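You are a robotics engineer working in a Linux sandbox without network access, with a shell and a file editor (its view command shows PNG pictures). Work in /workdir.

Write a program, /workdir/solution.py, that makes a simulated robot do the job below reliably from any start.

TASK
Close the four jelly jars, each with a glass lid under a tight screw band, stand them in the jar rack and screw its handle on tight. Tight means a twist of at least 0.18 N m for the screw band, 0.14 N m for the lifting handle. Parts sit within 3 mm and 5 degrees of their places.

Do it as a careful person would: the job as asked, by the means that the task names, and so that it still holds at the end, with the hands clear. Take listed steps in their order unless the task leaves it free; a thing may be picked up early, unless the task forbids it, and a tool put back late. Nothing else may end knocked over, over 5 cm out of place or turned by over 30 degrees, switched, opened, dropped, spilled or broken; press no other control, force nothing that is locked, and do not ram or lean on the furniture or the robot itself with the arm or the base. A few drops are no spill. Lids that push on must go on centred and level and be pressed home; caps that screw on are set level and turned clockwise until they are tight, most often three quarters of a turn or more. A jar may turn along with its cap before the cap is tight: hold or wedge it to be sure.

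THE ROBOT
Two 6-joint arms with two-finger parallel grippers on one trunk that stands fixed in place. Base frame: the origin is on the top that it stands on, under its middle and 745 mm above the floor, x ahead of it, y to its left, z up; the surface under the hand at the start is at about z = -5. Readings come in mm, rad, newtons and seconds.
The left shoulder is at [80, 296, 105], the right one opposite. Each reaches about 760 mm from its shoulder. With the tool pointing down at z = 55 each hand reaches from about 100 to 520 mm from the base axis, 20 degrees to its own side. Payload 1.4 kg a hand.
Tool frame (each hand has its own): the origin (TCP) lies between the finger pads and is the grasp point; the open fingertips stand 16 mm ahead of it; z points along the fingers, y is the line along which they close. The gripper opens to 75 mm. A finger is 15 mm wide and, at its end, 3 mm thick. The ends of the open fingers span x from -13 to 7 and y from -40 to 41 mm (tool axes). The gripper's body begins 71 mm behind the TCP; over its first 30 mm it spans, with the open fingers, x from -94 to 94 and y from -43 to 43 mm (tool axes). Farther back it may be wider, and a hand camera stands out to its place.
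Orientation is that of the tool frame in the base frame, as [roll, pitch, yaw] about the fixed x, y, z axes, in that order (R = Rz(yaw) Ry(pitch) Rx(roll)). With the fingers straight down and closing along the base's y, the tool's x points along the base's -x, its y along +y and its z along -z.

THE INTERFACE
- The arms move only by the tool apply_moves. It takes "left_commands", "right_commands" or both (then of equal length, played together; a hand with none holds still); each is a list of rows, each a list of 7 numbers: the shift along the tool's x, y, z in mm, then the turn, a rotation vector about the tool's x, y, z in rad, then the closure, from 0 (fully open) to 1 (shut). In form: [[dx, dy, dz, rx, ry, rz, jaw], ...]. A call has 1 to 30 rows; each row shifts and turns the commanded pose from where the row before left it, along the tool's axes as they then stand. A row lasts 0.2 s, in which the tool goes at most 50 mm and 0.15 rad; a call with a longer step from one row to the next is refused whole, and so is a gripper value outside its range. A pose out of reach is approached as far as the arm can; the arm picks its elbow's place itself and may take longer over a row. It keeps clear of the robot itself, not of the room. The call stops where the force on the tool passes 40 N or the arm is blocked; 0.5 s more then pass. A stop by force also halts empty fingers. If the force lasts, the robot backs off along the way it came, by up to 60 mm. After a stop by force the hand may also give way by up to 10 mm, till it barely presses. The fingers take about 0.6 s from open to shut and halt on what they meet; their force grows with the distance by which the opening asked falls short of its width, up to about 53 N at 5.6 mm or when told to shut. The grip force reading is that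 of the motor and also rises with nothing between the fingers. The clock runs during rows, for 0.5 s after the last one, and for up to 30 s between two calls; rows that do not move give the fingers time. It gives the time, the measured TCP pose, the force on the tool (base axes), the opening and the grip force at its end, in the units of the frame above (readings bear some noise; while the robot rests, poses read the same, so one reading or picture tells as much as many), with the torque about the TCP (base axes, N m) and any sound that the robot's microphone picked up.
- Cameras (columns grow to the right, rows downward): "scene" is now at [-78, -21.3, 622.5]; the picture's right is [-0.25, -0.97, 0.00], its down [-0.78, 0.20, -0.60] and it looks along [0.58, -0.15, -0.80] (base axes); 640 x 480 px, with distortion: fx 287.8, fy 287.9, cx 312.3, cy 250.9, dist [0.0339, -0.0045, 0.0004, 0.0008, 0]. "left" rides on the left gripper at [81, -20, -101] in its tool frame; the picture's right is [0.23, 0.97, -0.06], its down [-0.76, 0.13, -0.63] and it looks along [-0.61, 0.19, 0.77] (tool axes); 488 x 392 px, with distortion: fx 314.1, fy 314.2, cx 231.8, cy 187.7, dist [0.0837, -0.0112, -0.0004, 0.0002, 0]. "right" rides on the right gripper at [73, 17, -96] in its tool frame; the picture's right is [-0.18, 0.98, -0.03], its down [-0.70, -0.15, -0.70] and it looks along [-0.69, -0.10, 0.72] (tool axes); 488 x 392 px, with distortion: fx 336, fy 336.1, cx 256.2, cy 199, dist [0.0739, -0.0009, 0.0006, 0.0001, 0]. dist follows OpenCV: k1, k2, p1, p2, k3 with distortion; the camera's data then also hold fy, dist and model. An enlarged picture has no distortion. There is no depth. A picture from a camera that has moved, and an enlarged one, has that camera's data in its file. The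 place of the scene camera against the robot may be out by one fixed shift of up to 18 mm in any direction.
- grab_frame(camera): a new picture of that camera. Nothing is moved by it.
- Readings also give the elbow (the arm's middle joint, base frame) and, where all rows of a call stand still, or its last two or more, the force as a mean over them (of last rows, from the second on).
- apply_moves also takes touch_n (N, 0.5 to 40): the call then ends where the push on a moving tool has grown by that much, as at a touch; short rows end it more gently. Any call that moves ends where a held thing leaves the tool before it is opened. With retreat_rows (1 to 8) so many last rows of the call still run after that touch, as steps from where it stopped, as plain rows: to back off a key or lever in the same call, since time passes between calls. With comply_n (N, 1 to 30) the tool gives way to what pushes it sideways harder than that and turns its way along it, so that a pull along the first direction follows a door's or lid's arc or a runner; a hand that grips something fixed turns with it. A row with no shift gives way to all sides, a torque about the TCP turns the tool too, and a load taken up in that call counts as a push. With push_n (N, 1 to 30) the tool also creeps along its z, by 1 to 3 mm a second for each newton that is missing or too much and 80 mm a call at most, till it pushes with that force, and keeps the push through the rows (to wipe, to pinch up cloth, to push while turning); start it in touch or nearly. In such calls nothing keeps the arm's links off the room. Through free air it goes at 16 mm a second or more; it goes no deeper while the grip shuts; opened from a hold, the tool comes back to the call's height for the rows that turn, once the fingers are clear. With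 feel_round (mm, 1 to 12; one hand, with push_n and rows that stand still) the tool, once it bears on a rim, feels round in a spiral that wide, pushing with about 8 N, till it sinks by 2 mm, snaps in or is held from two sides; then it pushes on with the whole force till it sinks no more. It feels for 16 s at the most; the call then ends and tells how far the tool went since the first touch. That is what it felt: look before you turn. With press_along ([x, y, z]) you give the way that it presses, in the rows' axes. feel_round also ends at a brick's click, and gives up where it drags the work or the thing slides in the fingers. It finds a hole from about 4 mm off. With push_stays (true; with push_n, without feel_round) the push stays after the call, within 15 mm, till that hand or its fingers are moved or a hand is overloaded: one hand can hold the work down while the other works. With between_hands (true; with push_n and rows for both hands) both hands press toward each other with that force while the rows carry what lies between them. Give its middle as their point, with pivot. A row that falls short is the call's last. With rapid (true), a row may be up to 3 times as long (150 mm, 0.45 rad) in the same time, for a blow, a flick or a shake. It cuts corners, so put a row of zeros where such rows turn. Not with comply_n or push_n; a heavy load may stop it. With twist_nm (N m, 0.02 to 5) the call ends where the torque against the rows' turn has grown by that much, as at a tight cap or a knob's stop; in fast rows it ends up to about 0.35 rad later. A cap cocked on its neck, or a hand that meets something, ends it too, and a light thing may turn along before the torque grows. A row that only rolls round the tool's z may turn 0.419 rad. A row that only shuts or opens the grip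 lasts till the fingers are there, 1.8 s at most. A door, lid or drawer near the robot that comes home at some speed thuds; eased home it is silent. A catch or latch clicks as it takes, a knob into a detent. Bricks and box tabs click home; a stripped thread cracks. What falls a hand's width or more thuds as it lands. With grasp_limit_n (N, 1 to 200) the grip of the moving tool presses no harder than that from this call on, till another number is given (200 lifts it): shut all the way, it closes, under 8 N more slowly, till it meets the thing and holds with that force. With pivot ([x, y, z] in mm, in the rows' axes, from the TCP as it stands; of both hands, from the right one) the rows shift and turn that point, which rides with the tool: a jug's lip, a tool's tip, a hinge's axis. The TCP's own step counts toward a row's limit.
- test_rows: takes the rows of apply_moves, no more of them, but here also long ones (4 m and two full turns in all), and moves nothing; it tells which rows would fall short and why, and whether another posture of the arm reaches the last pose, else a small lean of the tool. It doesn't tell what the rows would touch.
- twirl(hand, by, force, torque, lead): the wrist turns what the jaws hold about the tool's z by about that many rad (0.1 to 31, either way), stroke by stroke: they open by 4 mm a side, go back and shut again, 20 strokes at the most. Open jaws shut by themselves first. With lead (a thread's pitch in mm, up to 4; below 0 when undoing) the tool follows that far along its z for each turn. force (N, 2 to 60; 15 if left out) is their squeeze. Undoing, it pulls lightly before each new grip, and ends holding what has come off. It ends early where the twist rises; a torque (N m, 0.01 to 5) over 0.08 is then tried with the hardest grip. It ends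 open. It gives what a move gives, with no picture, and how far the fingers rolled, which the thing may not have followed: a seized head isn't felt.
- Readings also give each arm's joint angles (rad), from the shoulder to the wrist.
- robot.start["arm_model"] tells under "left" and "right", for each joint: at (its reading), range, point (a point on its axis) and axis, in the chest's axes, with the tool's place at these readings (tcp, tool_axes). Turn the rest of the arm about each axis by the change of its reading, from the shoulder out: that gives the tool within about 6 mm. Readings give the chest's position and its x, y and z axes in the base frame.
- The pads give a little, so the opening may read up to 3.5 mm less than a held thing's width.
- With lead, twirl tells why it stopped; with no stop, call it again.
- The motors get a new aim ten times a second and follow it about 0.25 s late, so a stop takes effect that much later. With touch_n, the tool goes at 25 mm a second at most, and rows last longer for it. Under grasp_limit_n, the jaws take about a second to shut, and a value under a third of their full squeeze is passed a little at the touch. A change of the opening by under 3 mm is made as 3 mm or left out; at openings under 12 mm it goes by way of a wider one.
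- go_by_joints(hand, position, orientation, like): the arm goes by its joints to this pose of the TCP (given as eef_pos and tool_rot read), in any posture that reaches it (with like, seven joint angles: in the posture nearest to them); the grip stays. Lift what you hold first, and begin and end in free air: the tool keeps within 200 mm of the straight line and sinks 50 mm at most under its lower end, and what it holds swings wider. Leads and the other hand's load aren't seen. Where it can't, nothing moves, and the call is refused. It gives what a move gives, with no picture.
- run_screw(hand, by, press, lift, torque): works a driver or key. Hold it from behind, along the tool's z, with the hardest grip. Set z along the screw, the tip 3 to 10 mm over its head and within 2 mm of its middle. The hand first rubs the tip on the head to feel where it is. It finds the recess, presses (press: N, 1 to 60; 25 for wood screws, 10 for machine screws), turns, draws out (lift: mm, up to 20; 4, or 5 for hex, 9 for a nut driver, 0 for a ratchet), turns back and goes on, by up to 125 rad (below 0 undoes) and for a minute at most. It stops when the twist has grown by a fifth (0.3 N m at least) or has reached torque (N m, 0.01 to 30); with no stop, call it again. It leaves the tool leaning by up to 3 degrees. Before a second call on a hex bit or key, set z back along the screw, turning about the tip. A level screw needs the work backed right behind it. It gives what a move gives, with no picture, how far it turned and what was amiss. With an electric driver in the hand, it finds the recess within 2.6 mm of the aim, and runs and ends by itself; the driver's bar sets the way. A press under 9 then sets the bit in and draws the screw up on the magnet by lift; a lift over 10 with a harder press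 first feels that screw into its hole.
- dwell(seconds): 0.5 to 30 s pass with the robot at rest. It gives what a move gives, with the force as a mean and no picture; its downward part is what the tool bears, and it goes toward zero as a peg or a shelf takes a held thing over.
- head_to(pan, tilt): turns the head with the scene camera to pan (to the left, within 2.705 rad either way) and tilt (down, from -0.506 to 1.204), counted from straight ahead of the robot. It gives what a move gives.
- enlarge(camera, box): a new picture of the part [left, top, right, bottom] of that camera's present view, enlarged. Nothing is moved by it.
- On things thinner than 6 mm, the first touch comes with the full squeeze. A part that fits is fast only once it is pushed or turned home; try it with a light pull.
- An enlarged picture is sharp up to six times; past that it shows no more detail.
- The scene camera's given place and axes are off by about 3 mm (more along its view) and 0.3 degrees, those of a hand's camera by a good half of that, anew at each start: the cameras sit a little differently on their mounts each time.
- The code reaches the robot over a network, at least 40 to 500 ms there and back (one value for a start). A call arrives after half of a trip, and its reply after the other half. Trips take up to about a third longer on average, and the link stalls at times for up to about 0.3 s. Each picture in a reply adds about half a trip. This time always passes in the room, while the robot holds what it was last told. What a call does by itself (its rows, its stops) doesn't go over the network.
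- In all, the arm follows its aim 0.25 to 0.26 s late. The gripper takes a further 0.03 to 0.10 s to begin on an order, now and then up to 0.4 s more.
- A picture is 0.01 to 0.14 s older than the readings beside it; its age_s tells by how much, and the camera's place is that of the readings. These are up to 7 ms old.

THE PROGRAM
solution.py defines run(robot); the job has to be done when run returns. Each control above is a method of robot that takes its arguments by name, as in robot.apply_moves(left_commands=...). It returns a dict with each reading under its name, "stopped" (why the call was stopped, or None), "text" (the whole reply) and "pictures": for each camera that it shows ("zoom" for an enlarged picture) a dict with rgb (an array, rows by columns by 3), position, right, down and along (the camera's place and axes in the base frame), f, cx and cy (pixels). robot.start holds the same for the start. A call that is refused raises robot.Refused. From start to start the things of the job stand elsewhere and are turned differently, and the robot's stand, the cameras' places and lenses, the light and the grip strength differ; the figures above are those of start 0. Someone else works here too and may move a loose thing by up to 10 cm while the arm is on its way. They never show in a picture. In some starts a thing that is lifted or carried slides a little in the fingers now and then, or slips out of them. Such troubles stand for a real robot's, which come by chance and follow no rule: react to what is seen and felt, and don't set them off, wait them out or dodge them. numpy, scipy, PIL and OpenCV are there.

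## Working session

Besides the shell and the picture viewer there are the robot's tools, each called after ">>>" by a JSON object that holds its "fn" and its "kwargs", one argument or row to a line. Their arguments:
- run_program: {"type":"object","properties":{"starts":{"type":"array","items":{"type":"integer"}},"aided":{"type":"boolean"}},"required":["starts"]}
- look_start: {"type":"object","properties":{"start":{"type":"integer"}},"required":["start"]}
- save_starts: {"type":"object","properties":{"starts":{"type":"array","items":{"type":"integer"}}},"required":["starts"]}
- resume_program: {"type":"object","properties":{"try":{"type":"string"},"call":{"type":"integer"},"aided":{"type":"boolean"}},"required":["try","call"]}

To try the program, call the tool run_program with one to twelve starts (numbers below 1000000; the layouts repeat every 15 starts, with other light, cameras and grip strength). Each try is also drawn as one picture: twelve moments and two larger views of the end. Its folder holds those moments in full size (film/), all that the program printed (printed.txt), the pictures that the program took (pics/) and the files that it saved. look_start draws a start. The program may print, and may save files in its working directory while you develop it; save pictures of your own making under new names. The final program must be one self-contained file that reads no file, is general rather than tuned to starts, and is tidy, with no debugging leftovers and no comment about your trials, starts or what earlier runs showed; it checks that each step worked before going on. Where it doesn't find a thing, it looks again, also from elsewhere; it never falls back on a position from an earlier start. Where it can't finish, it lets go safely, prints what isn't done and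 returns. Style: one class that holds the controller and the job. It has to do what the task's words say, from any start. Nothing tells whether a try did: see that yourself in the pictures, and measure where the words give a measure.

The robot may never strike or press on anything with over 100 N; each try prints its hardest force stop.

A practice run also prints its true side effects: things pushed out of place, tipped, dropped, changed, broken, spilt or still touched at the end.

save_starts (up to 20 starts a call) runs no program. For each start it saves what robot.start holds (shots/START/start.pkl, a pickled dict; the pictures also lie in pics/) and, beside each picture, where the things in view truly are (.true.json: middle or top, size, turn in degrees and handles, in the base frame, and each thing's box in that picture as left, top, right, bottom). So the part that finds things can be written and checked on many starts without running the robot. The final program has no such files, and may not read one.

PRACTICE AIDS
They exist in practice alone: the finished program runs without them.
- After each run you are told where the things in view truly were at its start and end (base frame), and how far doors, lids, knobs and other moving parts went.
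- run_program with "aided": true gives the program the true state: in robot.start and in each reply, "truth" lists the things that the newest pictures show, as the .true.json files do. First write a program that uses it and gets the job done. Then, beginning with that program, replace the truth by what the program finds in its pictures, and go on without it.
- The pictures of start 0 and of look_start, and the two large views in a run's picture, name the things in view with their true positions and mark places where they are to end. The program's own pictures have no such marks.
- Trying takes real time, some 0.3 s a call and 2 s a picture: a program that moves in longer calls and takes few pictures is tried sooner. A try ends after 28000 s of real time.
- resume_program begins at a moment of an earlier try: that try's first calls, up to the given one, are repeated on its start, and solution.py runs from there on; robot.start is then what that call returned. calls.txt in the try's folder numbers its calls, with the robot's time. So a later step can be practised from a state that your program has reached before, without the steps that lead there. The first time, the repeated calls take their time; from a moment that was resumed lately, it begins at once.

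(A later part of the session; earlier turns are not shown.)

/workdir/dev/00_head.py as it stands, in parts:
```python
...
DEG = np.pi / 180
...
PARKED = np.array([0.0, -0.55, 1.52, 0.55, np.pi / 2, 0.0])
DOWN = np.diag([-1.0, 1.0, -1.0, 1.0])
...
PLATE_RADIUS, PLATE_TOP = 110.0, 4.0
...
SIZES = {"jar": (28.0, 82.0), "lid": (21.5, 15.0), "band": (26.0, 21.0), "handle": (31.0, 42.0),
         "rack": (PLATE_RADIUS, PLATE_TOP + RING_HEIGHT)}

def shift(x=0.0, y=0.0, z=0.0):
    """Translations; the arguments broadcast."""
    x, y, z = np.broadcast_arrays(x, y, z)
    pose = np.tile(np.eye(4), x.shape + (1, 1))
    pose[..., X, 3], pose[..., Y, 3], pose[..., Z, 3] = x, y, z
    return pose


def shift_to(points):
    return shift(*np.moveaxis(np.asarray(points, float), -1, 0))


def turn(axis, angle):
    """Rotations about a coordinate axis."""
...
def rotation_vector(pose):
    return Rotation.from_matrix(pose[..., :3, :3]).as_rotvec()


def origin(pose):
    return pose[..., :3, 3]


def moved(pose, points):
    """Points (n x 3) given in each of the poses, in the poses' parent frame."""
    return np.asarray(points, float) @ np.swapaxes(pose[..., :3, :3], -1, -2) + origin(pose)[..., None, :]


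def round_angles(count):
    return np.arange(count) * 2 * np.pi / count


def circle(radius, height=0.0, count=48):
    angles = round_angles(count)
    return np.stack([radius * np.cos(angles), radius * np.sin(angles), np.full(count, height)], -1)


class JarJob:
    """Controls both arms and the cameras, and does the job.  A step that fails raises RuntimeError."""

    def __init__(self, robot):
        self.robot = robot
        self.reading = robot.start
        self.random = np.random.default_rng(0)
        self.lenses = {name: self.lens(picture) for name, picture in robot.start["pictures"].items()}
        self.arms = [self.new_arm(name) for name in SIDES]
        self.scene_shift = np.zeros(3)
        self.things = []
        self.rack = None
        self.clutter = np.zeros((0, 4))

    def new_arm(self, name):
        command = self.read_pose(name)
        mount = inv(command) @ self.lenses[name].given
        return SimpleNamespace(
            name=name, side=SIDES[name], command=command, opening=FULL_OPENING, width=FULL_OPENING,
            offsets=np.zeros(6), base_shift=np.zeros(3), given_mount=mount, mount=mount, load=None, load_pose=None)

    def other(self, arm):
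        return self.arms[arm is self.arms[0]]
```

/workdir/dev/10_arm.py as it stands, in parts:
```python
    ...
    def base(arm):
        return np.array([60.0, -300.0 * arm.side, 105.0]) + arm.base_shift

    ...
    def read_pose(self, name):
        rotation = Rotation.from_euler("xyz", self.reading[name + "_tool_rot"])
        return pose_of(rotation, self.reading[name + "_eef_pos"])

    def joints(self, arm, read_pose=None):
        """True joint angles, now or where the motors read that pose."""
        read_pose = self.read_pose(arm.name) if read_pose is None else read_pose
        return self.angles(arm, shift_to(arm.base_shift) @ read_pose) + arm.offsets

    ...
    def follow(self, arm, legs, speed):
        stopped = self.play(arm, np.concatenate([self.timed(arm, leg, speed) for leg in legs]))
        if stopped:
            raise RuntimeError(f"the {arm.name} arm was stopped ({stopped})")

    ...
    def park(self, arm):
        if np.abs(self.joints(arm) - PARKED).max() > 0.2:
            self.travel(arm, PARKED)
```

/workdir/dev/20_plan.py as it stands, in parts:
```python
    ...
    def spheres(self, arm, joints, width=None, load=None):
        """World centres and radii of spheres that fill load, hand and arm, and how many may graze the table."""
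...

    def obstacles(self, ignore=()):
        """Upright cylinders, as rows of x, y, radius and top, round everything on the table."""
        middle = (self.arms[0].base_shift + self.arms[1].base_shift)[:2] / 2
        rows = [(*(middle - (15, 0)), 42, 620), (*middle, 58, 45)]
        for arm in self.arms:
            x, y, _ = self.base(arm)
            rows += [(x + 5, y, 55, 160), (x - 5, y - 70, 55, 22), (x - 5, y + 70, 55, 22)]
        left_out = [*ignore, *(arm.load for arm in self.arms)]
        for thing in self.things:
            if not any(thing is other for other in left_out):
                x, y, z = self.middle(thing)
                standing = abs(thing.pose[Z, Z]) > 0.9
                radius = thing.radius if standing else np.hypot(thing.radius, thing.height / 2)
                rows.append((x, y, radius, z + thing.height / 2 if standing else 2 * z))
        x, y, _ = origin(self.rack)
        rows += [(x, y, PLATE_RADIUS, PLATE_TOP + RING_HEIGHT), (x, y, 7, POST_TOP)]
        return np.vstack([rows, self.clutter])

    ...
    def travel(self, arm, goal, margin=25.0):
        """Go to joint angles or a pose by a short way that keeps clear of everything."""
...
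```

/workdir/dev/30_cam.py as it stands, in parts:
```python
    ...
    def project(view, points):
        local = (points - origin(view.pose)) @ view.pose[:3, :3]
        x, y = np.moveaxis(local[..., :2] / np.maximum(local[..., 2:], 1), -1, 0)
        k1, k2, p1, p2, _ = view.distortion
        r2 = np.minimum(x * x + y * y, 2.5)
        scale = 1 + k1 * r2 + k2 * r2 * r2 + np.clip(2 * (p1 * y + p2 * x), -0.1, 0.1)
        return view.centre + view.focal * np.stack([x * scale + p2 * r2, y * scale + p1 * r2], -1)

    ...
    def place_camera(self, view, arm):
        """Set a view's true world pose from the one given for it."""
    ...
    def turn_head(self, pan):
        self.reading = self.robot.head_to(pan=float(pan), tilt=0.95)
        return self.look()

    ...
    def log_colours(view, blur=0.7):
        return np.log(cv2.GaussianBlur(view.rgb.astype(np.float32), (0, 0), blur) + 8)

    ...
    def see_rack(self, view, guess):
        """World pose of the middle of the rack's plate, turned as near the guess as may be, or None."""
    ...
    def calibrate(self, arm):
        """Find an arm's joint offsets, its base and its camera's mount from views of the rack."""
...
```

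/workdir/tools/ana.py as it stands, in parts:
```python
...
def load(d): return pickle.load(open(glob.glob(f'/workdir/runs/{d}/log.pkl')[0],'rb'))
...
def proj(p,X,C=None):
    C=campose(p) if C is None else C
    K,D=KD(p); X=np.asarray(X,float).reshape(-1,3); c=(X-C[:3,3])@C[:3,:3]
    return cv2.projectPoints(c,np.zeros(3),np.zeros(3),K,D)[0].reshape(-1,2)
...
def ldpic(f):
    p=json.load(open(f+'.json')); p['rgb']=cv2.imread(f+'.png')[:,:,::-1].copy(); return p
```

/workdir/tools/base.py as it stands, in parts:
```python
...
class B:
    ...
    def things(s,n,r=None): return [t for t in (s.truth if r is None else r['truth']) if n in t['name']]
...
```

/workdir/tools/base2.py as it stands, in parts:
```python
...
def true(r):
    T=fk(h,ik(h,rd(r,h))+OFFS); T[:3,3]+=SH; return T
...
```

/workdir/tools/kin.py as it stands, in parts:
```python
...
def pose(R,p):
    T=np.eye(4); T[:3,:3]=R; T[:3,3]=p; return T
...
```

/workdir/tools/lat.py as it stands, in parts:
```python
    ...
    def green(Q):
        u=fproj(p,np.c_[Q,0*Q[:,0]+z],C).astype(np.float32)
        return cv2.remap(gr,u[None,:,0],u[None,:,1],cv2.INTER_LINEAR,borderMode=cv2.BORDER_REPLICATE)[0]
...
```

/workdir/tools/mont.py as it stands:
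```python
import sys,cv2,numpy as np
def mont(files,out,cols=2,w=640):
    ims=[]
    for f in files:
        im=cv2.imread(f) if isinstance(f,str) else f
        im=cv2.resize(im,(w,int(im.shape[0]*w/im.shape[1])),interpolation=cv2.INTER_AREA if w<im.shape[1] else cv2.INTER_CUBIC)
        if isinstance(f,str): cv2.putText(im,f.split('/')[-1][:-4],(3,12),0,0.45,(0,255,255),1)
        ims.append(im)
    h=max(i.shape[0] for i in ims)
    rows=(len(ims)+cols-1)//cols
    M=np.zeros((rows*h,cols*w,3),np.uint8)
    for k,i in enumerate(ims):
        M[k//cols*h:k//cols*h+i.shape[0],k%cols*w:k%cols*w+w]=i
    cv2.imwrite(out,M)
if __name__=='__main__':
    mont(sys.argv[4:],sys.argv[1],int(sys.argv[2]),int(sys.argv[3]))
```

```bash
cd /workdir
cat > tmp/c.py <<'E'
import sys; sys.path.insert(0,'tools')
from ana import *
import matplotlib
E
python -c "import matplotlib" 2>&1; cat > tmp/c.py <<'E'
import sys; sys.path.insert(0,'tools')
from ana import *
im=np.full((700,1400,3),255,np.uint8)
col=dict(jar=(0,120,255),lid=(255,0,0),band=(0,160,160),handle=(160,0,200),rack=(90,90,90),table=(0,180,0))
def dot(k,d):
    for v in d:
        cv2.circle(im,(int(150+250*(v[0]-v[1])),int(180-250*(v[2]-v[1]))),1,col[k],-1)
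        cv2.circle(im,(int(850+250*(v[0]-v[1])),int(250-200*(v.mean()))),1,col[k],-1)
rng=np.random.default_rng(0)
for s in range(31):
    p=ldpic(f'shots/{s}/pics/000_scene'); T=json.load(open(f'shots/{s}/pics/000_scene.true.json'))['things']
    f=np.log(cv2.GaussianBlur(p['rgb'].astype(np.float32),(0,0),.7)+8)
    u=proj(p,np.c_[rng.uniform(100,450,2000),rng.uniform(-400,400,2000),np.zeros(2000)]).astype(int); u=u[(u>0).all(1)&(u<[640,480]).all(1)]
    v=f[u[:,1],u[:,0]]; g=v@[-.6,1,-.4]; v=v[g>np.percentile(g,50)]; t=np.median(v,0); dot('table',v[:40]-t)
    print(s,np.round([t[0]-t[1],t[2]-t[1],t.mean()],2),end='; ')
    for th in T:
        k=th['name'].split()[-1]
        if k not in col: continue
        b=np.array(th['box']); c=(b[:2]+b[2:])/2; h=(b[2:]-b[:2])/2
        if h.min()<6.5: continue
        a=rng.uniform(0,6.3,8); r=dict(jar=.3,lid=.3,band=.7,handle=.4,rack=.7)[k]
        u=(c+h*r*np.c_[np.cos(a),np.sin(a)]).astype(int); dot(k,f[u[:,1],u[:,0]]-t)
for x in np.arange(0,2.1,.5): cv2.line(im,(int(150+250*x),0),(int(150+250*x),700),(200,200,200)); cv2.line(im,(int(850+250*x),0),(int(850+250*x),700),(200,200,200))
for y in np.arange(-2,.6,.5): cv2.line(im,(0,int(180-250*y)),(700,int(180-250*y)),(200,200,200)); cv2.line(im,(720,int(250-200*y)),(1400,int(250-200*y)),(200,200,200))
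cv2.imwrite('tmp/m.png',im)
E
python tmp/c.py
```

```text
Traceback (most recent call last):
  File "<string>", line 1, in <module>
    import matplotlib
ModuleNotFoundError: No module named 'matplotlib'
0 [-0.12 -0.18  4.93]; 1 [-0.23 -0.19  4.92]; 2 [-0.01 -0.21  4.86]; 3 [-0.19 -0.15  4.8 ]; Traceback (most recent call last):
  File "/workdir/tmp/c.py", line 19, in <module>
    b=np.array(th['box']); c=(b[:2]+b[2:])/2; h=(b[2:]-b[:2])/2
               ~~^^^^^^^
KeyError: 'box'
```

View /workdir/tmp/m.png

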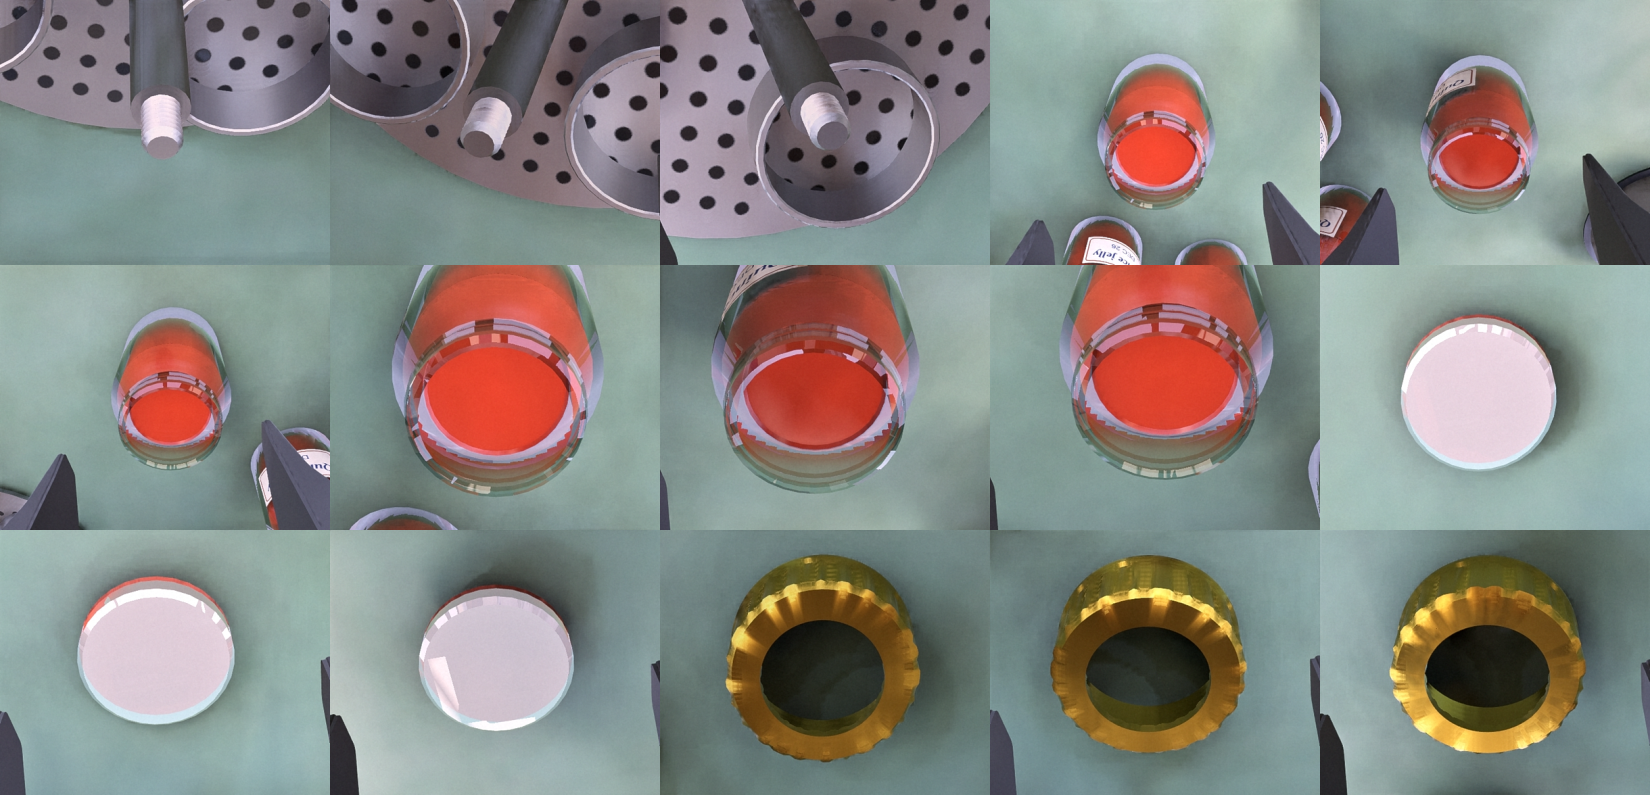

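```bash
cd /workdir && rm tmp/m.png; cat > dev/debug.py <<'E'


import pickle, time, traceback, copy, sys
np.set_printoptions(precision=1, suppress=True, linewidth=220)
class Spy:
    def __init__(s, robot):
        s.r = robot; s.start = robot.start; s.Refused = robot.Refused; s.n = 0; s.t = robot.start.get('t', 0); s.truth = robot.start.get('truth', [])
        s.out = open('log.txt', 'w'); s.t0 = time.time()
    def say(s, *a):
        print(f'[{s.n} {s.t:.0f}]', *a, file=s.out, flush=True)
    def __getattr__(s, name):
        def f(**k):
            r = getattr(s.r, name)(**k); s.n += 1; s.t = r.get('t', s.t)
            if r.get('pictures'): s.truth = r.get('truth', [])
            x = [l for l in r['text'].split('\n') if any(w in l.lower() for w in ('sound', 'stopp', 'short', 'reach', 'thud', 'crack', 'click', 'left the', 'heard'))]
            if x: s.say('!!', x)
            return r
        return f
class Debug(JarJob):
    def __init__(s, robot):
        s.spy = Spy(robot); s.say = s.spy.say; s.views = []; s.moves = []
        super().__init__(s.spy)
    def where(s):
        return '/'.join(f.name for f in traceback.extract_stack()[:-2] if hasattr(JarJob, f.name) and f.name not in ('look', 'send', 'play', 'follow', 'persist', 'do'))
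    def look(s, arm=None, point=None, radius=None):
        v = super().look(arm, point, radius)
        d = {k: x for k, x in vars(v).items() if k not in ('rgb', 'arm')}
        s.views.append(copy.deepcopy(dict(d, n=s.spy.n, name=arm.name if arm else 'scene', where=s.where(), point=point, truth=s.spy.truth,
                        state=s.state())))
        return v
    def state(s):
        d = {k: v for k, v in vars(s).items() if k not in ('spy', 'say', 'views', 'moves', 'robot', 'reading', 'lenses', 'random')}
        d['reading'] = {k: v for k, v in s.reading.items() if k not in ('pictures', 'text', 'truth', 'arm_model')}
        return d
    def send(s, arm, steps, **k):
        c = arm.command; r = super().send(arm, steps, **k); R = s.reading; h = arm.name
        s.moves.append(dict(n=s.spy.n, t=R['t'], h=h, cmd=c, got=s.read_pose(h), qc=s.joints(arm, c), q=s.joints(arm), F=R[h + '_contact_force'], T=R[h + '_wrist_torque'], w=arm.width, where=s.where(), rows=len(steps)))
        return r
    def fit_arm(s, arm, sg):
        m = super().fit_arm(arm, sg)
        s.say('cal', arm.name, np.round(arm.offsets / DEG, 2).tolist(), arm.base_shift, origin(arm.mount) - origin(arm.given_mount), m); return m
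    def save(s):
        pickle.dump(dict(views=s.views, moves=s.moves, state=s.state(), lenses={k: {a: b for a, b in vars(v).items() if a not in ('rgb', 'arm')} for k, v in s.lenses.items()}), open('log.pkl', 'wb'))
E
cat > dev/x_survey.py <<'E'
    @staticmethod
    def middle(thing):
        return origin(thing.pose @ shift(z=thing.height / 2))
E
cat > dev/x_run.py <<'E'
def run(robot):
    j=Debug(robot)
    try:
        for a in j.arms:
            q=j.joints(a); v=PARKED.copy(); v[0]=q[0]
            j.follow(a,[np.linspace(q,v,41),np.linspace(v,PARKED,41)],.88)
        T=[]
        for pan in (-.7,.7,0):
            j.turn_head(pan)
            T+=[t for t in j.spy.truth if not any(u['name']==t['name'] and norm(np.array(u['centre'])-t['centre'])<10 for u in T)]
        cl=[]
        for t in T:
            k=t['name'].split()[-1]; x,y,_=t['centre']
            if k=='rack': j.rack=shift(x,y,4)
            elif k in SIZES: j.things.append(SimpleNamespace(kind=k,pose=shift(x,y,0),radius=SIZES[k][0],height=SIZES[k][1]))
            elif k=='leaflet': cl+=[(x+d*np.cos(t['yaw']*DEG),y+d*np.sin(t['yaw']*DEG),60,270) for d in range(-180,181,60)]
            else: cl.append((x,y,t['size'][0]/2+15,270))
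        j.clutter=np.array(cl)
        v=j.look(None,origin(j.rack),150); r=j.see_rack(v,j.rack); j.say('rack',origin(r),rotation_vector(r)/DEG,origin(j.rack))
        j.scene_shift[2]=4-r[2,3]; j.rack=shift(r[0,3],r[1,3],4)@turn(Z,np.arctan2(r[1,0],r[0,0]))
        for t in j.things:
            if t.kind=='handle': j.look(None,j.middle(t),90)
        for a in j.arms:
            j.calibrate(a)
            for sw in (-1.9,-1.1,-.3,.5,1.2):
                p=shift_to(j.base(a)*[1,1,0])@turn(Z,a.side*sw)@shift(330,0,265)@turn(Y,-28*DEG)@DOWN
                p=shift_to(j.base(a)*[1,1,0])@turn(Z,a.side*sw)@shift(210,0,200)@turn(Y,-15*DEG)@DOWN
                try: j.travel(a,p); j.look(a)
                except RuntimeError as e: j.say(sw,e)
            j.park(a)
    finally: j.save()
E
cat dev/00_head.py dev/10_arm.py dev/20_plan.py dev/30_cam.py dev/x_survey.py dev/debug.py dev/x_run.py > solution.py
```

```text
(no output)
```

>>> {"fn": "run_program", "kwargs": {
  "starts": [34],
  "aided": true
}}

```text
start 34: the program crashed; ended at 16 s after 10 calls; force stops 0; side effects: none; picture: runs/013_start34/film.png
truly, at the start (base frame, mm): jar rack middle [352.0, -196.0, 64.0], turned 81.0 degrees; quince jelly jar middle [167.0, 6.0, 40.0], turned 95.0 degrees; quince jelly jar middle [255.0, 80.0, 40.0], turned -70.0 degrees; glass lid middle [405.0, -698.0, 6.0], turned 39.0 degrees; quince jelly jar middle [194.0, 138.0, 40.0], turned 60.0 degrees; glass lid middle [197.0, -525.0, 6.0], turned -144.0 degrees; quince jelly jar middle [379.0, 42.0, 40.0], turned -95.0 degrees; screw band middle [267.0, -675.0, 9.0], turned -45.0 degrees; screw band middle [400.0, -504.0, 9.0], turned 6.0 degrees; screw band middle [423.0, -416.0, 9.0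], turned -167.0 degrees; screw band middle [171.0, -607.0, 9.0], turned -3.0 degrees; lifting handle middle [313.0, 178.0, 9.0], turned -77.0 degrees; water bath pot middle [634.0, 276.0, 90.0], turned -112.0 degrees; leaflet middle [671.0, -186.0, 131.0], turned -82.0 degrees; copper preserving pan middle [682.0, -627.0, 52.0], turned -54.0 degrees
truly, at the end (base frame, mm): jar rack middle [352.0, -196.0, 64.0], turned 81.0 degrees; quince jelly jar middle [167.0, 6.0, 40.0], turned 95.0 degrees; glass lid middle [145.0, -406.0, 6.0], turned 29.0 degrees; quince jelly jar middle [255.0, 80.0, 40.0], turned -70.0 degrees; glass lid middle [405.0, -698.0, 6.0], turned 39.0 degrees; quince jelly jar middle [194.0, 138.0, 40.0], turned 60.0 degrees; glass lid middle [197.0, -525.0, 6.0], turned -144.0 degrees; quince jelly jar middle [379.0, 42.0, 40.0], turned -95.0 degrees; glass lid middle [245.0, -423.0, 6.0], turned -113.0 degrees; screw band middle [267.0, -675.0, 9.0], turned -45.0 degrees; screw band middle [400.0, -504.0, 9.0], turned 6.0 degrees; screw band middle [423.0, -416.0, 9.0], turned -167.0 degrees; screw band middle [171.0, -607.0, 9.0], turned -3.0 degrees; lifting handle middle [313.0, 178.0, 9.0], turned -77.0 degrees
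Traceback (most recent call last):
  File "solution.py", line 633, in run
    j.calibrate(a)
    ~~~~~~~~~~~^^^
  File "solution.py", line 530, in calibrate
    joints, merit = self.viewpoints(arm, origin(self.rack), (220, 520), 30 if sightings else 60)
                    ~~~~~~~~~~~~~~~^^^^^^^^^^^^^^^^^^^^^^^^^^^^^^^^^^^^^^^^^^^^^^^^^^^^^^^^^^^^^
  File "solution.py", line 523, in viewpoints
    chosen = chosen[self.clearance(arm, joints[chosen], grazing=False) > gap]
                    ~~~~~~~~~~~~~~^^^^^^^^^^^^^^^^^^^^^^^^^^^^^^^^^^^^
  File "solution.py", line 290, in clearance
    cylinders = self.obstacles(ignore)
  File "solution.py", line 285, in obstacles
    return np.vstack([rows, self.clutter])
           ~~~~~~~~~^^^^^^^^^^^^^^^^^^^^^^
ValueError: all the input array dimensions except for the concatenation axis must match exactly, but along dimension 1, the array at index 0 has size 4 and the array at index 1 has size 0
```

```bash
cd /workdir && cat runs/013_start34/log.txt; sed -i "s/if k not in col: continue/if k not in col or 'box' not in th: continue/" tmp/c.py && python tmp/c.py
```

```text
[9 14] rack [ 359.8 -187.4   14.1] [-0.  -0.1 -8.8] [ 352. -196.    4.]
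0 [-0.12 -0.18  4.93]; 1 [-0.23 -0.19  4.92]; 2 [-0.01 -0.21  4.86]; 3 [-0.19 -0.15  4.8 ]; 4 [-0.16 -0.05  5.  ]; 5 [-0.12 -0.26  4.95]; 6 [-0.33 -0.26  4.83]; 7 [-0.13 -0.18  4.96]; 8 [-0.17 -0.11  4.92]; 9 [-0.14 -0.32  5.09]; 10 [-0.19 -0.05  4.75]; 11 [-0.17 -0.12  5.11]; 12 [-0.15 -0.08  4.84]; 13 [-0.13 -0.13  4.83]; 14 [-0.12 -0.2   4.99]; 15 [-0.17 -0.2   4.89]; 16 [-0.16 -0.12  4.93]; 17 [-0.2  -0.2   5.01]; 18 [-0.21 -0.16  4.83]; 19 [-0.18 -0.19  4.94]; 20 [-0.12 -0.2   4.88]; 21 [-0.3  -0.06  4.76]; 22 [-0.17 -0.09  4.87]; 23 [-0.26 -0.2   4.63]; 24 [-0.16 -0.13  4.72]; 25 [-0.12 -0.19  4.62]; 26 [-0.2  -0.14  4.75]; 27 [-0.28 -0.08  4.77]; 28 [-0.18 -0.22  4.79]; 29 [-0.17 -0.21  4.98]; 30 [-0.2  -0.16  4.73]; 
```

View /workdir/tmp/m.png

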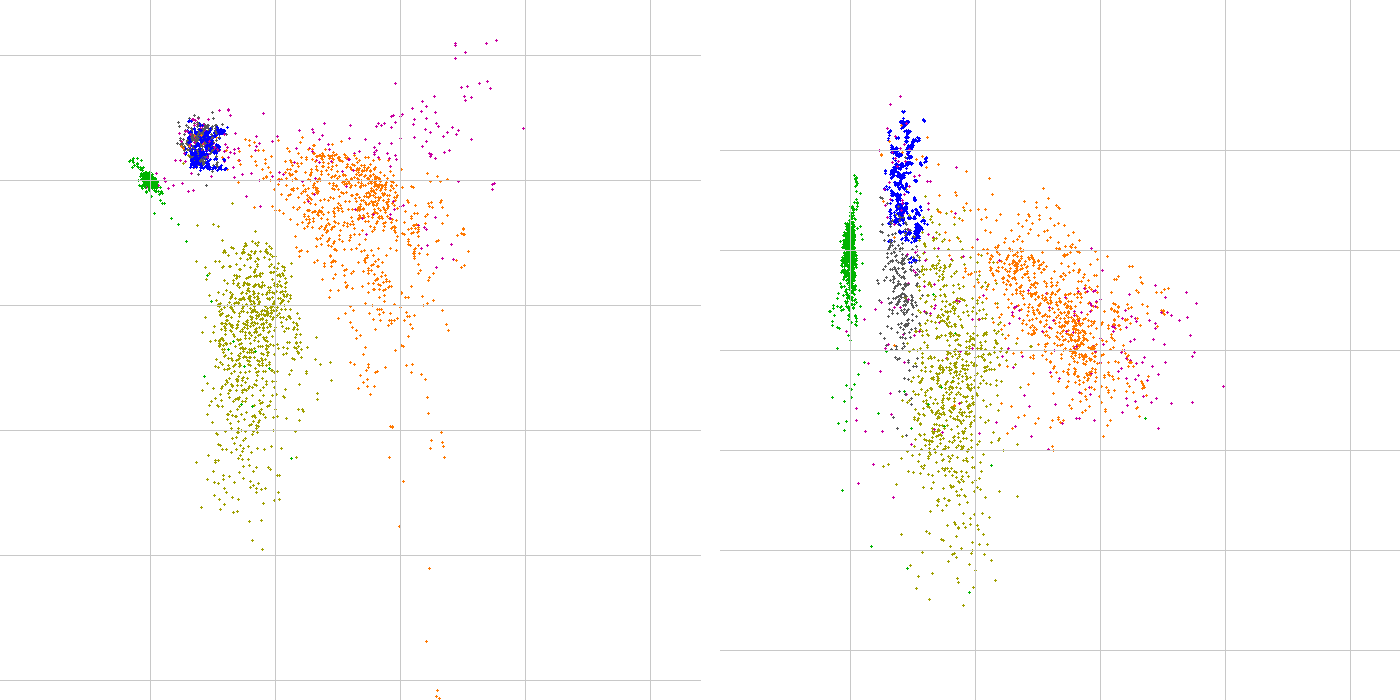

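```bash
cd /workdir && cat > dev/40_find.py <<'E'
    # ---------------------------------------------------------------- finding things

    @staticmethod
    def middle(thing):
        return origin(thing.pose @ shift(z=thing.height / 2))

    @staticmethod
    def cylinder(x, y, radius, top):
        return np.vstack([circle(radius, 0, 16), circle(radius, top, 16)]) + (x, y, 0)

    def blank(self, view, mask, points):
        """Strike the outline of a convex body out of a mask."""
        points = points[moved(inv(view.pose), points)[:, Z] > 10]
        if len(points) > 2:
            outline = cv2.convexHull(np.clip(self.project(view, points), -9000, 9000).round().astype(np.int32))
            cv2.fillConvexPoly(mask, outline, 0)

    def unhidden(self, view, with_load=True):
        """1 where neither the robot nor what it carries is in the way."""
        mask = np.ones(view.rgb.shape[:2], np.float32)
        ball = np.concatenate([np.roll(circle(1.1, count=8), k, axis=1) for k in range(3)])
        for row in self.fixtures():
            self.blank(view, mask, self.cylinder(*row))
        for arm in self.arms:
            tool = view.pose @ inv(arm.mount) if arm is view.arm else self.tool(arm)
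            for side in (-1, 1):
                finger = [(x, side * (arm.width / 2 + y), z) for xs, ys, z in FINGER_SECTIONS for x in xs for y in ys]
                self.blank(view, mask, moved(tool, finger))
            self.blank(view, mask, moved(tool, list(itertools.product((-95, 10), (-62, 62), (-100, -58)))))
            if arm.load and with_load:
                body = self.cylinder(0, 0, arm.load.radius + 2, arm.load.height + 1)
                self.blank(view, mask, moved(tool @ arm.load_pose, body))
            centres, radii, _ = self.spheres(arm, self.joints(arm), load=(None, None))
            for centre, radius in zip(centres, radii):
                if radius >= 20 and norm(centre - origin(view.pose)) > 170:
                    self.blank(view, mask, centre + radius * ball)
        return mask

    def colours(self, view):
        """Masks of the table and of grey, pale, gold and red things, judged against the table's green."""
        logs = self.log_colours(view)
        name = view.arm.name if view.arm else "scene"
        if name not in self.table_colours:
            greenness = logs[..., 1] - np.maximum(logs[..., 0], logs @ np.float32([0.5, 0, 0.5]))
            self.table_colours[name] = np.median(logs[greenness > np.percentile(greenness, 80)], axis=0)
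        logs = logs - self.table_colours[name]
        red, blue, light = logs[..., 0] - logs[..., 1], logs[..., 2] - logs[..., 1], logs.mean(2)
        tinted = 0.6 * red + 0.4 * blue > 0.085
        masks = {"table": ~tinted & (np.abs(red - blue) < 0.3) & (light > -0.95),
                 "grey": tinted & (red < 0.48) & (blue > -0.08),
                 "red": red > np.clip(0.5 - 0.4 * blue, 0.5, 0.72)}
        masks["gold"] = (blue < -0.2) & (red - blue > 0.42) & ~masks["red"]
        masks["pale"] = masks["grey"] & (light > -0.35)
        return {key: mask.astype(np.float32) for key, mask in masks.items()}

    def seen_share(self, view, mask, visible, points):
        """For each set of points, the share of its visible points that lie on the mask, and the share visible."""
        pixels = self.project(view, points)
        inside = ((pixels >= 0) & (pixels <= view.size - 1)).all(-1)
        columns, rows = np.moveaxis(np.clip(pixels.round(), 0, view.size - 1).astype(int), -1, 0)
        weights = visible[rows, columns] * inside
        return (mask[rows, columns] * weights).sum(-1) / np.maximum(weights.sum(-1), 1), weights.mean(-1)

    def table_map(self, views, colour):
        """For each cell of the table, the share of views that show that colour there; NaN if none shows the cell."""
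        shares, counts = np.moveaxis([self.seen_share(view, self.colours(view)[colour], self.unhidden(view),
                                                      CELLS[:, :, None]) for view in views], 0, 1).sum(1)
        return np.where(counts > 0, shares / np.maximum(counts, 1), np.nan)

    @staticmethod
    def disc(radius):
        ticks = np.arange(-int(radius / CELL), int(radius / CELL) + 1) * CELL
        return (np.hypot(*np.meshgrid(ticks, ticks)) <= radius).astype(np.uint8)

    def find_rack(self, views):
        """World pose of the rack's plate as the head's camera sees it, or None."""
        grey, table = (np.nan_to_num(self.table_map(views, colour), nan=0.4) for colour in ("grey", "table"))
        inner, outer = self.disc(100).astype(float), self.disc(140) - np.pad(self.disc(120), int(20 / CELL)) * 1.0
        score = cv2.filter2D(grey, -1, inner / inner.sum()) * cv2.filter2D(table, -1, outer / outer.sum())
        for _ in range(3):
            guess = shift_to(CELLS[np.unravel_index(np.argmax(score), score.shape)] + (0, 0, PLATE_TOP))
            self.turn_head(np.arctan2(guess[Y, 3], guess[X, 3] + 80) / 2)
            seen = self.see_rack(self.look(None, origin(guess), 150), guess)
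            if seen is not None:
                return seen
            score[norm(CELLS - origin(guess), axis=2) < 100] = 0
        return None

    @staticmethod
    def levelled(pose, height):
        return shift(*origin(pose)[:2], height) @ turn(Z, np.arctan2(pose[Y, X], pose[X, X]))

    def map_clutter(self, views):
        """Fence off whatever is large and not the table, and note where the table lies free."""
        table = self.table_map(views, "table")
        foreign = (table < 0.5) & (norm(CELLS - origin(self.rack), axis=2) > 135)
        large = cv2.morphologyEx(foreign.astype(np.uint8), cv2.MORPH_OPEN, self.disc(65))
        large = cv2.morphologyEx(cv2.dilate(large, self.disc(60)) & foreign, cv2.MORPH_OPEN, self.disc(40))
        large = cv2.dilate(large, self.disc(20)) & foreign
        closed = cv2.morphologyEx((table >= 0.5).astype(np.uint8), cv2.MORPH_CLOSE, self.disc(160))
        self.on_table = (closed > 0) & (large == 0)
        for arm in self.arms:
            large[(CELLS[..., X] < 150) | (norm((CELLS - self.base(arm))[..., :2], axis=2) < 260)] = 0
        edge = large > cv2.erode(large, self.disc(CELL))
        edge[::8, ::8] |= large[::8, ::8] > 0
        posts = CELLS[edge & (np.hypot(CELLS[..., X] - 60, np.abs(CELLS[..., Y]) - 300) < 760)]
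        posts = posts[np.unique(posts[:, :2] // 40, axis=0, return_index=True)[1], :2]
        self.clutter = np.column_stack([posts, np.tile((30, CLUTTER_HEIGHT), (len(posts), 1))])

    def detect(self, view):
        """Kind and rough pose of each loose thing that a view shows on the table."""
        masks, visible = self.colours(view), self.unhidden(view)
        self.blank(view, visible, self.cylinder(*origin(self.rack)[:2], PLATE_RADIUS + 3, 12))
        for thing in self.things:
            if thing.stage == RACKED:
                self.blank(view, visible, self.cylinder(*origin(thing.pose)[:2], thing.radius + 4, 105))
        places = CELLS[self.on_table & (norm(CELLS - origin(self.rack), axis=2) > PLATE_RADIUS + 10)]
        thirds = [(x, y, 0) for x in (-1, 0, 1) for y in (-1, 0, 1)]
        found = []
        for kind, (colour, least, inside, outside) in TEMPLATES.items():
            image = 0.5 * (masks[colour] + 1 - masks["table"])
            near = places[self.seen_share(view, masks[colour], visible, places[:, None] + inside)[0] > least / 2]
            near = (near[:, None] + np.multiply(thirds, CELL / 3)).reshape(-1, 3)
            if kind == "handle":
                frames = (shift_to(near)[:, None] @ turn(Z, round_angles(24))).reshape(-1, 4, 4)
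            else:
                frames = shift_to(near) @ turn(Z, np.arctan2(*(origin(view.pose) - near).T[1::-1]))
            while len(frames):
                within, seen = self.seen_share(view, image, visible, moved(frames, inside))
                around, seen_around = self.seen_share(view, image, visible, moved(frames, outside))
                coloured, _ = self.seen_share(view, masks[colour], visible, moved(frames, inside))
                good = (within - around > 0.45) & (seen > 0.6) & (seen_around > 0.45) & (coloured > least)
                if good.any():
                    frame = frames[np.argmax(good * (within - around + 0.2 * seen))]
                    found.append((kind, frame @ HANDLE_LYING if kind == "handle" else frame))
                    radius, height = SIZES[kind]
                    self.blank(view, visible, self.cylinder(*origin(frame)[:2], radius, height + 14 * (kind == "jar")))
                    good &= norm(origin(frames) - origin(frame), axis=1) > 1.6 * radius
                frames = frames[good]
        return found

E
python - <<'E'
s=open('dev/00_head.py').read()
s=s.replace('''

def shift(x=0.0''','''FINGER_SECTIONS = [((-2, 8), (-0.5, 4), 17), ((-70, 11), (-0.5, 27), -60)]
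OPEN, LIDDED, BANDED, THREADED, TIGHT, RACKED = range(6)
BAR_HEIGHT = 34.0
CLUTTER_HEIGHT = 270.0
CELL = 10.0
CELLS = np.moveaxis(np.mgrid[-100:1000:CELL, -1100:1100:CELL, 0:1][..., 0], 0, -1)


def shift(x=0.0''',1)
s=s.replace('''class JarJob:''','''def surround(radius, height):
    """Points just outside the outline of an upright cylinder that is seen from above and from +x."""
    points = circle(radius, count=20)
    points[:, Z] = height * np.clip(0.5 - points[:, X] / radius, 0, 1)
    return points


# The handle on its side, against the point of the table under its bar; the nut points along x.
HANDLE_LYING = shift(z=8) @ turn(Y, -99 * DEG) @ shift(z=-BAR_HEIGHT)

# For a first search: a thing's colour, the least share of it, points on the thing and points round it.
TEMPLATES = {
    "jar": ("red", 0.2, np.vstack([surround(19, 56), surround(9, 50) + (0, 0, 8), circle(13, 69, 8)]), surround(35, 84)),
    "handle": ("red", 0.45, np.array([(0, y, 9) for y in range(-24, 25, 6)] + [(26, y, 12) for y in (-6, 0, 6)]),
               np.array([(-16, y, 8) for y in range(-24, 25, 8)] + [(-26, y, 12) for y in (-6, 0, 6)]
                        + [(x, side * y, 8) for x, y in ((0, 38), (16, 30), (17, 22)) for side in (-1, 1)])),
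    "band": ("gold", 0.55, circle(21, 20, 20), surround(33, 21)),
    "lid": ("pale", 0.7, np.vstack([circle(7, 14, 6), circle(16, 14, 14)]), surround(29, 15)),
}


class JarJob:''')
s=s.replace("        self.things = []\n","        self.table_colours = {}\n        self.on_table = np.zeros(CELLS.shape[:2], bool)\n        self.things = []\n")
open('dev/00_head.py','w').write(s)
s=open('dev/20_plan.py').read()
s=s.replace('''    def obstacles(self, ignore=()):
        """Upright cylinders, as rows of x, y, radius and top, round everything on the table."""
''','''    def fixtures(self):
        """Upright cylinders, as rows of x, y, radius and top, round the head's pole and the arms' feet."""
''').replace('''        left_out = [''','''        return rows

    def obstacles(self, ignore=()):
        """Upright cylinders, as rows of x, y, radius and top, round everything on the table."""
        rows = self.fixtures()
        left_out = [''').replace("(*(middle - (15, 0)), 42, 620)","(*(middle - (20, 0)), 42, 330)")
open('dev/20_plan.py','w').write(s)
E
cat > tools/off.py <<'E'
"""offline helpers: load the dev program as module M"""
import sys,glob,pickle,json,types,cv2,time,copy,os
import numpy as np
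sys.path.insert(0,'/workdir/tools')
from mont import mont
src=''.join(open(f).read() for f in sorted(glob.glob('/workdir/dev/[0-9]*.py')))
open('/workdir/tmp/main_all.py','w').write(src)
exec(compile(src,'/workdir/tmp/main_all.py','exec'))
np.set_printoptions(precision=2,suppress=True,linewidth=220)
if os.path.exists('/workdir/tmp/m.png'): os.remove('/workdir/tmp/m.png')
def fromshot(s):
    st=pickle.load(open(f'/workdir/shots/{s}/start.pkl','rb'))
    return JarJob(SimpleNamespace(start=st))
def rundir(d): return sorted(glob.glob(f'/workdir/runs/{d}'))[-1]
def loadrun(d):
    d=rundir(d); L=pickle.load(open(d+'/log.pkl','rb')); L['dir']=d; return L
def restore(L,v):
    """job + view as they were at logged view v"""
    j=JarJob.__new__(JarJob); vars(j).update(copy.deepcopy(v['state'])); j.random=np.random.default_rng(0)
    vars(j).setdefault('table_colours',{})
    for t in j.things: vars(t).setdefault('stage',0)
    w=SimpleNamespace(**{k:v[k] for k in ('size','given','pose','focal','centre','distortion')})
    w.rgb=cv2.imread(glob.glob(f"{L['dir']}/pics/{v['n']+L.get('off',0):03d}_*.png")[0])[:,:,::-1].copy()
    w.arm={a.name:a for a in j.arms}.get(v['name'])
    return j,w
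def bgr(v): return np.ascontiguousarray(v.rgb[:,:,::-1])
def dots(j,v,im,P,c=(0,255,255),r=1):
    for u in j.project(v,np.asarray(P,float).reshape(-1,3)): cv2.circle(im,tuple(int(round(a)) for a in np.clip(u,-999,9999)),r,c,-1)
def kindof(t): return t['name'].split()[-1]
E
ls runs/013_start34/pics | head -20; cat > tmp/c.py <<'E'
import sys; sys.path.insert(0,'tools')
from off import *
ims=[]; LAY=pickle.load(open('tmp/layouts.pkl','rb'))
for s in range(31):
    j=fromshot(s); T=LAY[s%15]; r=[t for t in T if kindof(t)=='rack'][0]
    j.rack=shift(*r['centre'][:2],4); v=j.place_camera(j.lenses['scene'],None)
    t0=time.time(); j.map_clutter([v]); F=j.detect(v); t0=time.time()-t0
    im=bgr(v); im[j.unhidden(v)<.5]//=2
    dots(j,v,im,np.c_[j.clutter[:,:2],0*j.clutter[:,0]],(255,0,255),2)
    used=set(); fp=[];E=[]
    for k,p in F:
        m=origin(p@shift(z=21)); d=[norm((m-t['centre'])[:2]) if kindof(t)==k else 999 for t in T]; i=np.argmin(d)
        if d[i]<35:
            used.add(i); E.append(d[i])
            if k=='handle': ye=(np.arctan2(-p[1,2],-p[0,2])/DEG-T[i]['yaw']-90+180)%360-180
        else: fp.append((k,m[:2].round()))
        dots(j,v,im,moved(p,circle(SIZES[k][0],0,20)))
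    print(s,f'{t0:.1f}s',len(j.clutter),'max',round(max(E)),'yaw',round(ye),'miss',[(kindof(t),t['centre'][:2]) for i,t in enumerate(T) if i not in used and kindof(t) in TEMPLATES],'FP',fp); ye=999
    ims.append(im)
mont([ims[i] for i in (1,2,7,13,21,24)],'tmp/m.png',3,600)
E
python tmp/c.py
```

```text
000_left.json
000_left.png
000_right.json
000_right.png
000_scene.json
000_scene.png
005_scene.json
005_scene.png
007_scene.json
007_scene.png
009_scene.json
009_scene.png
010_zoom.json
010_zoom.png
011_zoom.json
011_zoom.pngTraceback (most recent call last):
  File "/workdir/tmp/c.py", line 18, in <module>
    print(s,f'{t0:.1f}s',len(j.clutter),'max',round(max(E)),'yaw',round(ye),'miss',[(kindof(t),t['centre'][:2]) for i,t in enumerate(T) if i not in used and kindof(t) in TEMPLATES],'FP',fp); ye=999
                                                                        ^^
NameError: name 'ye' is not defined
```

View /workdir/tmp/m.png

```text
The path /workdir/tmp/m.png does not exist. Please provide a valid path.
```

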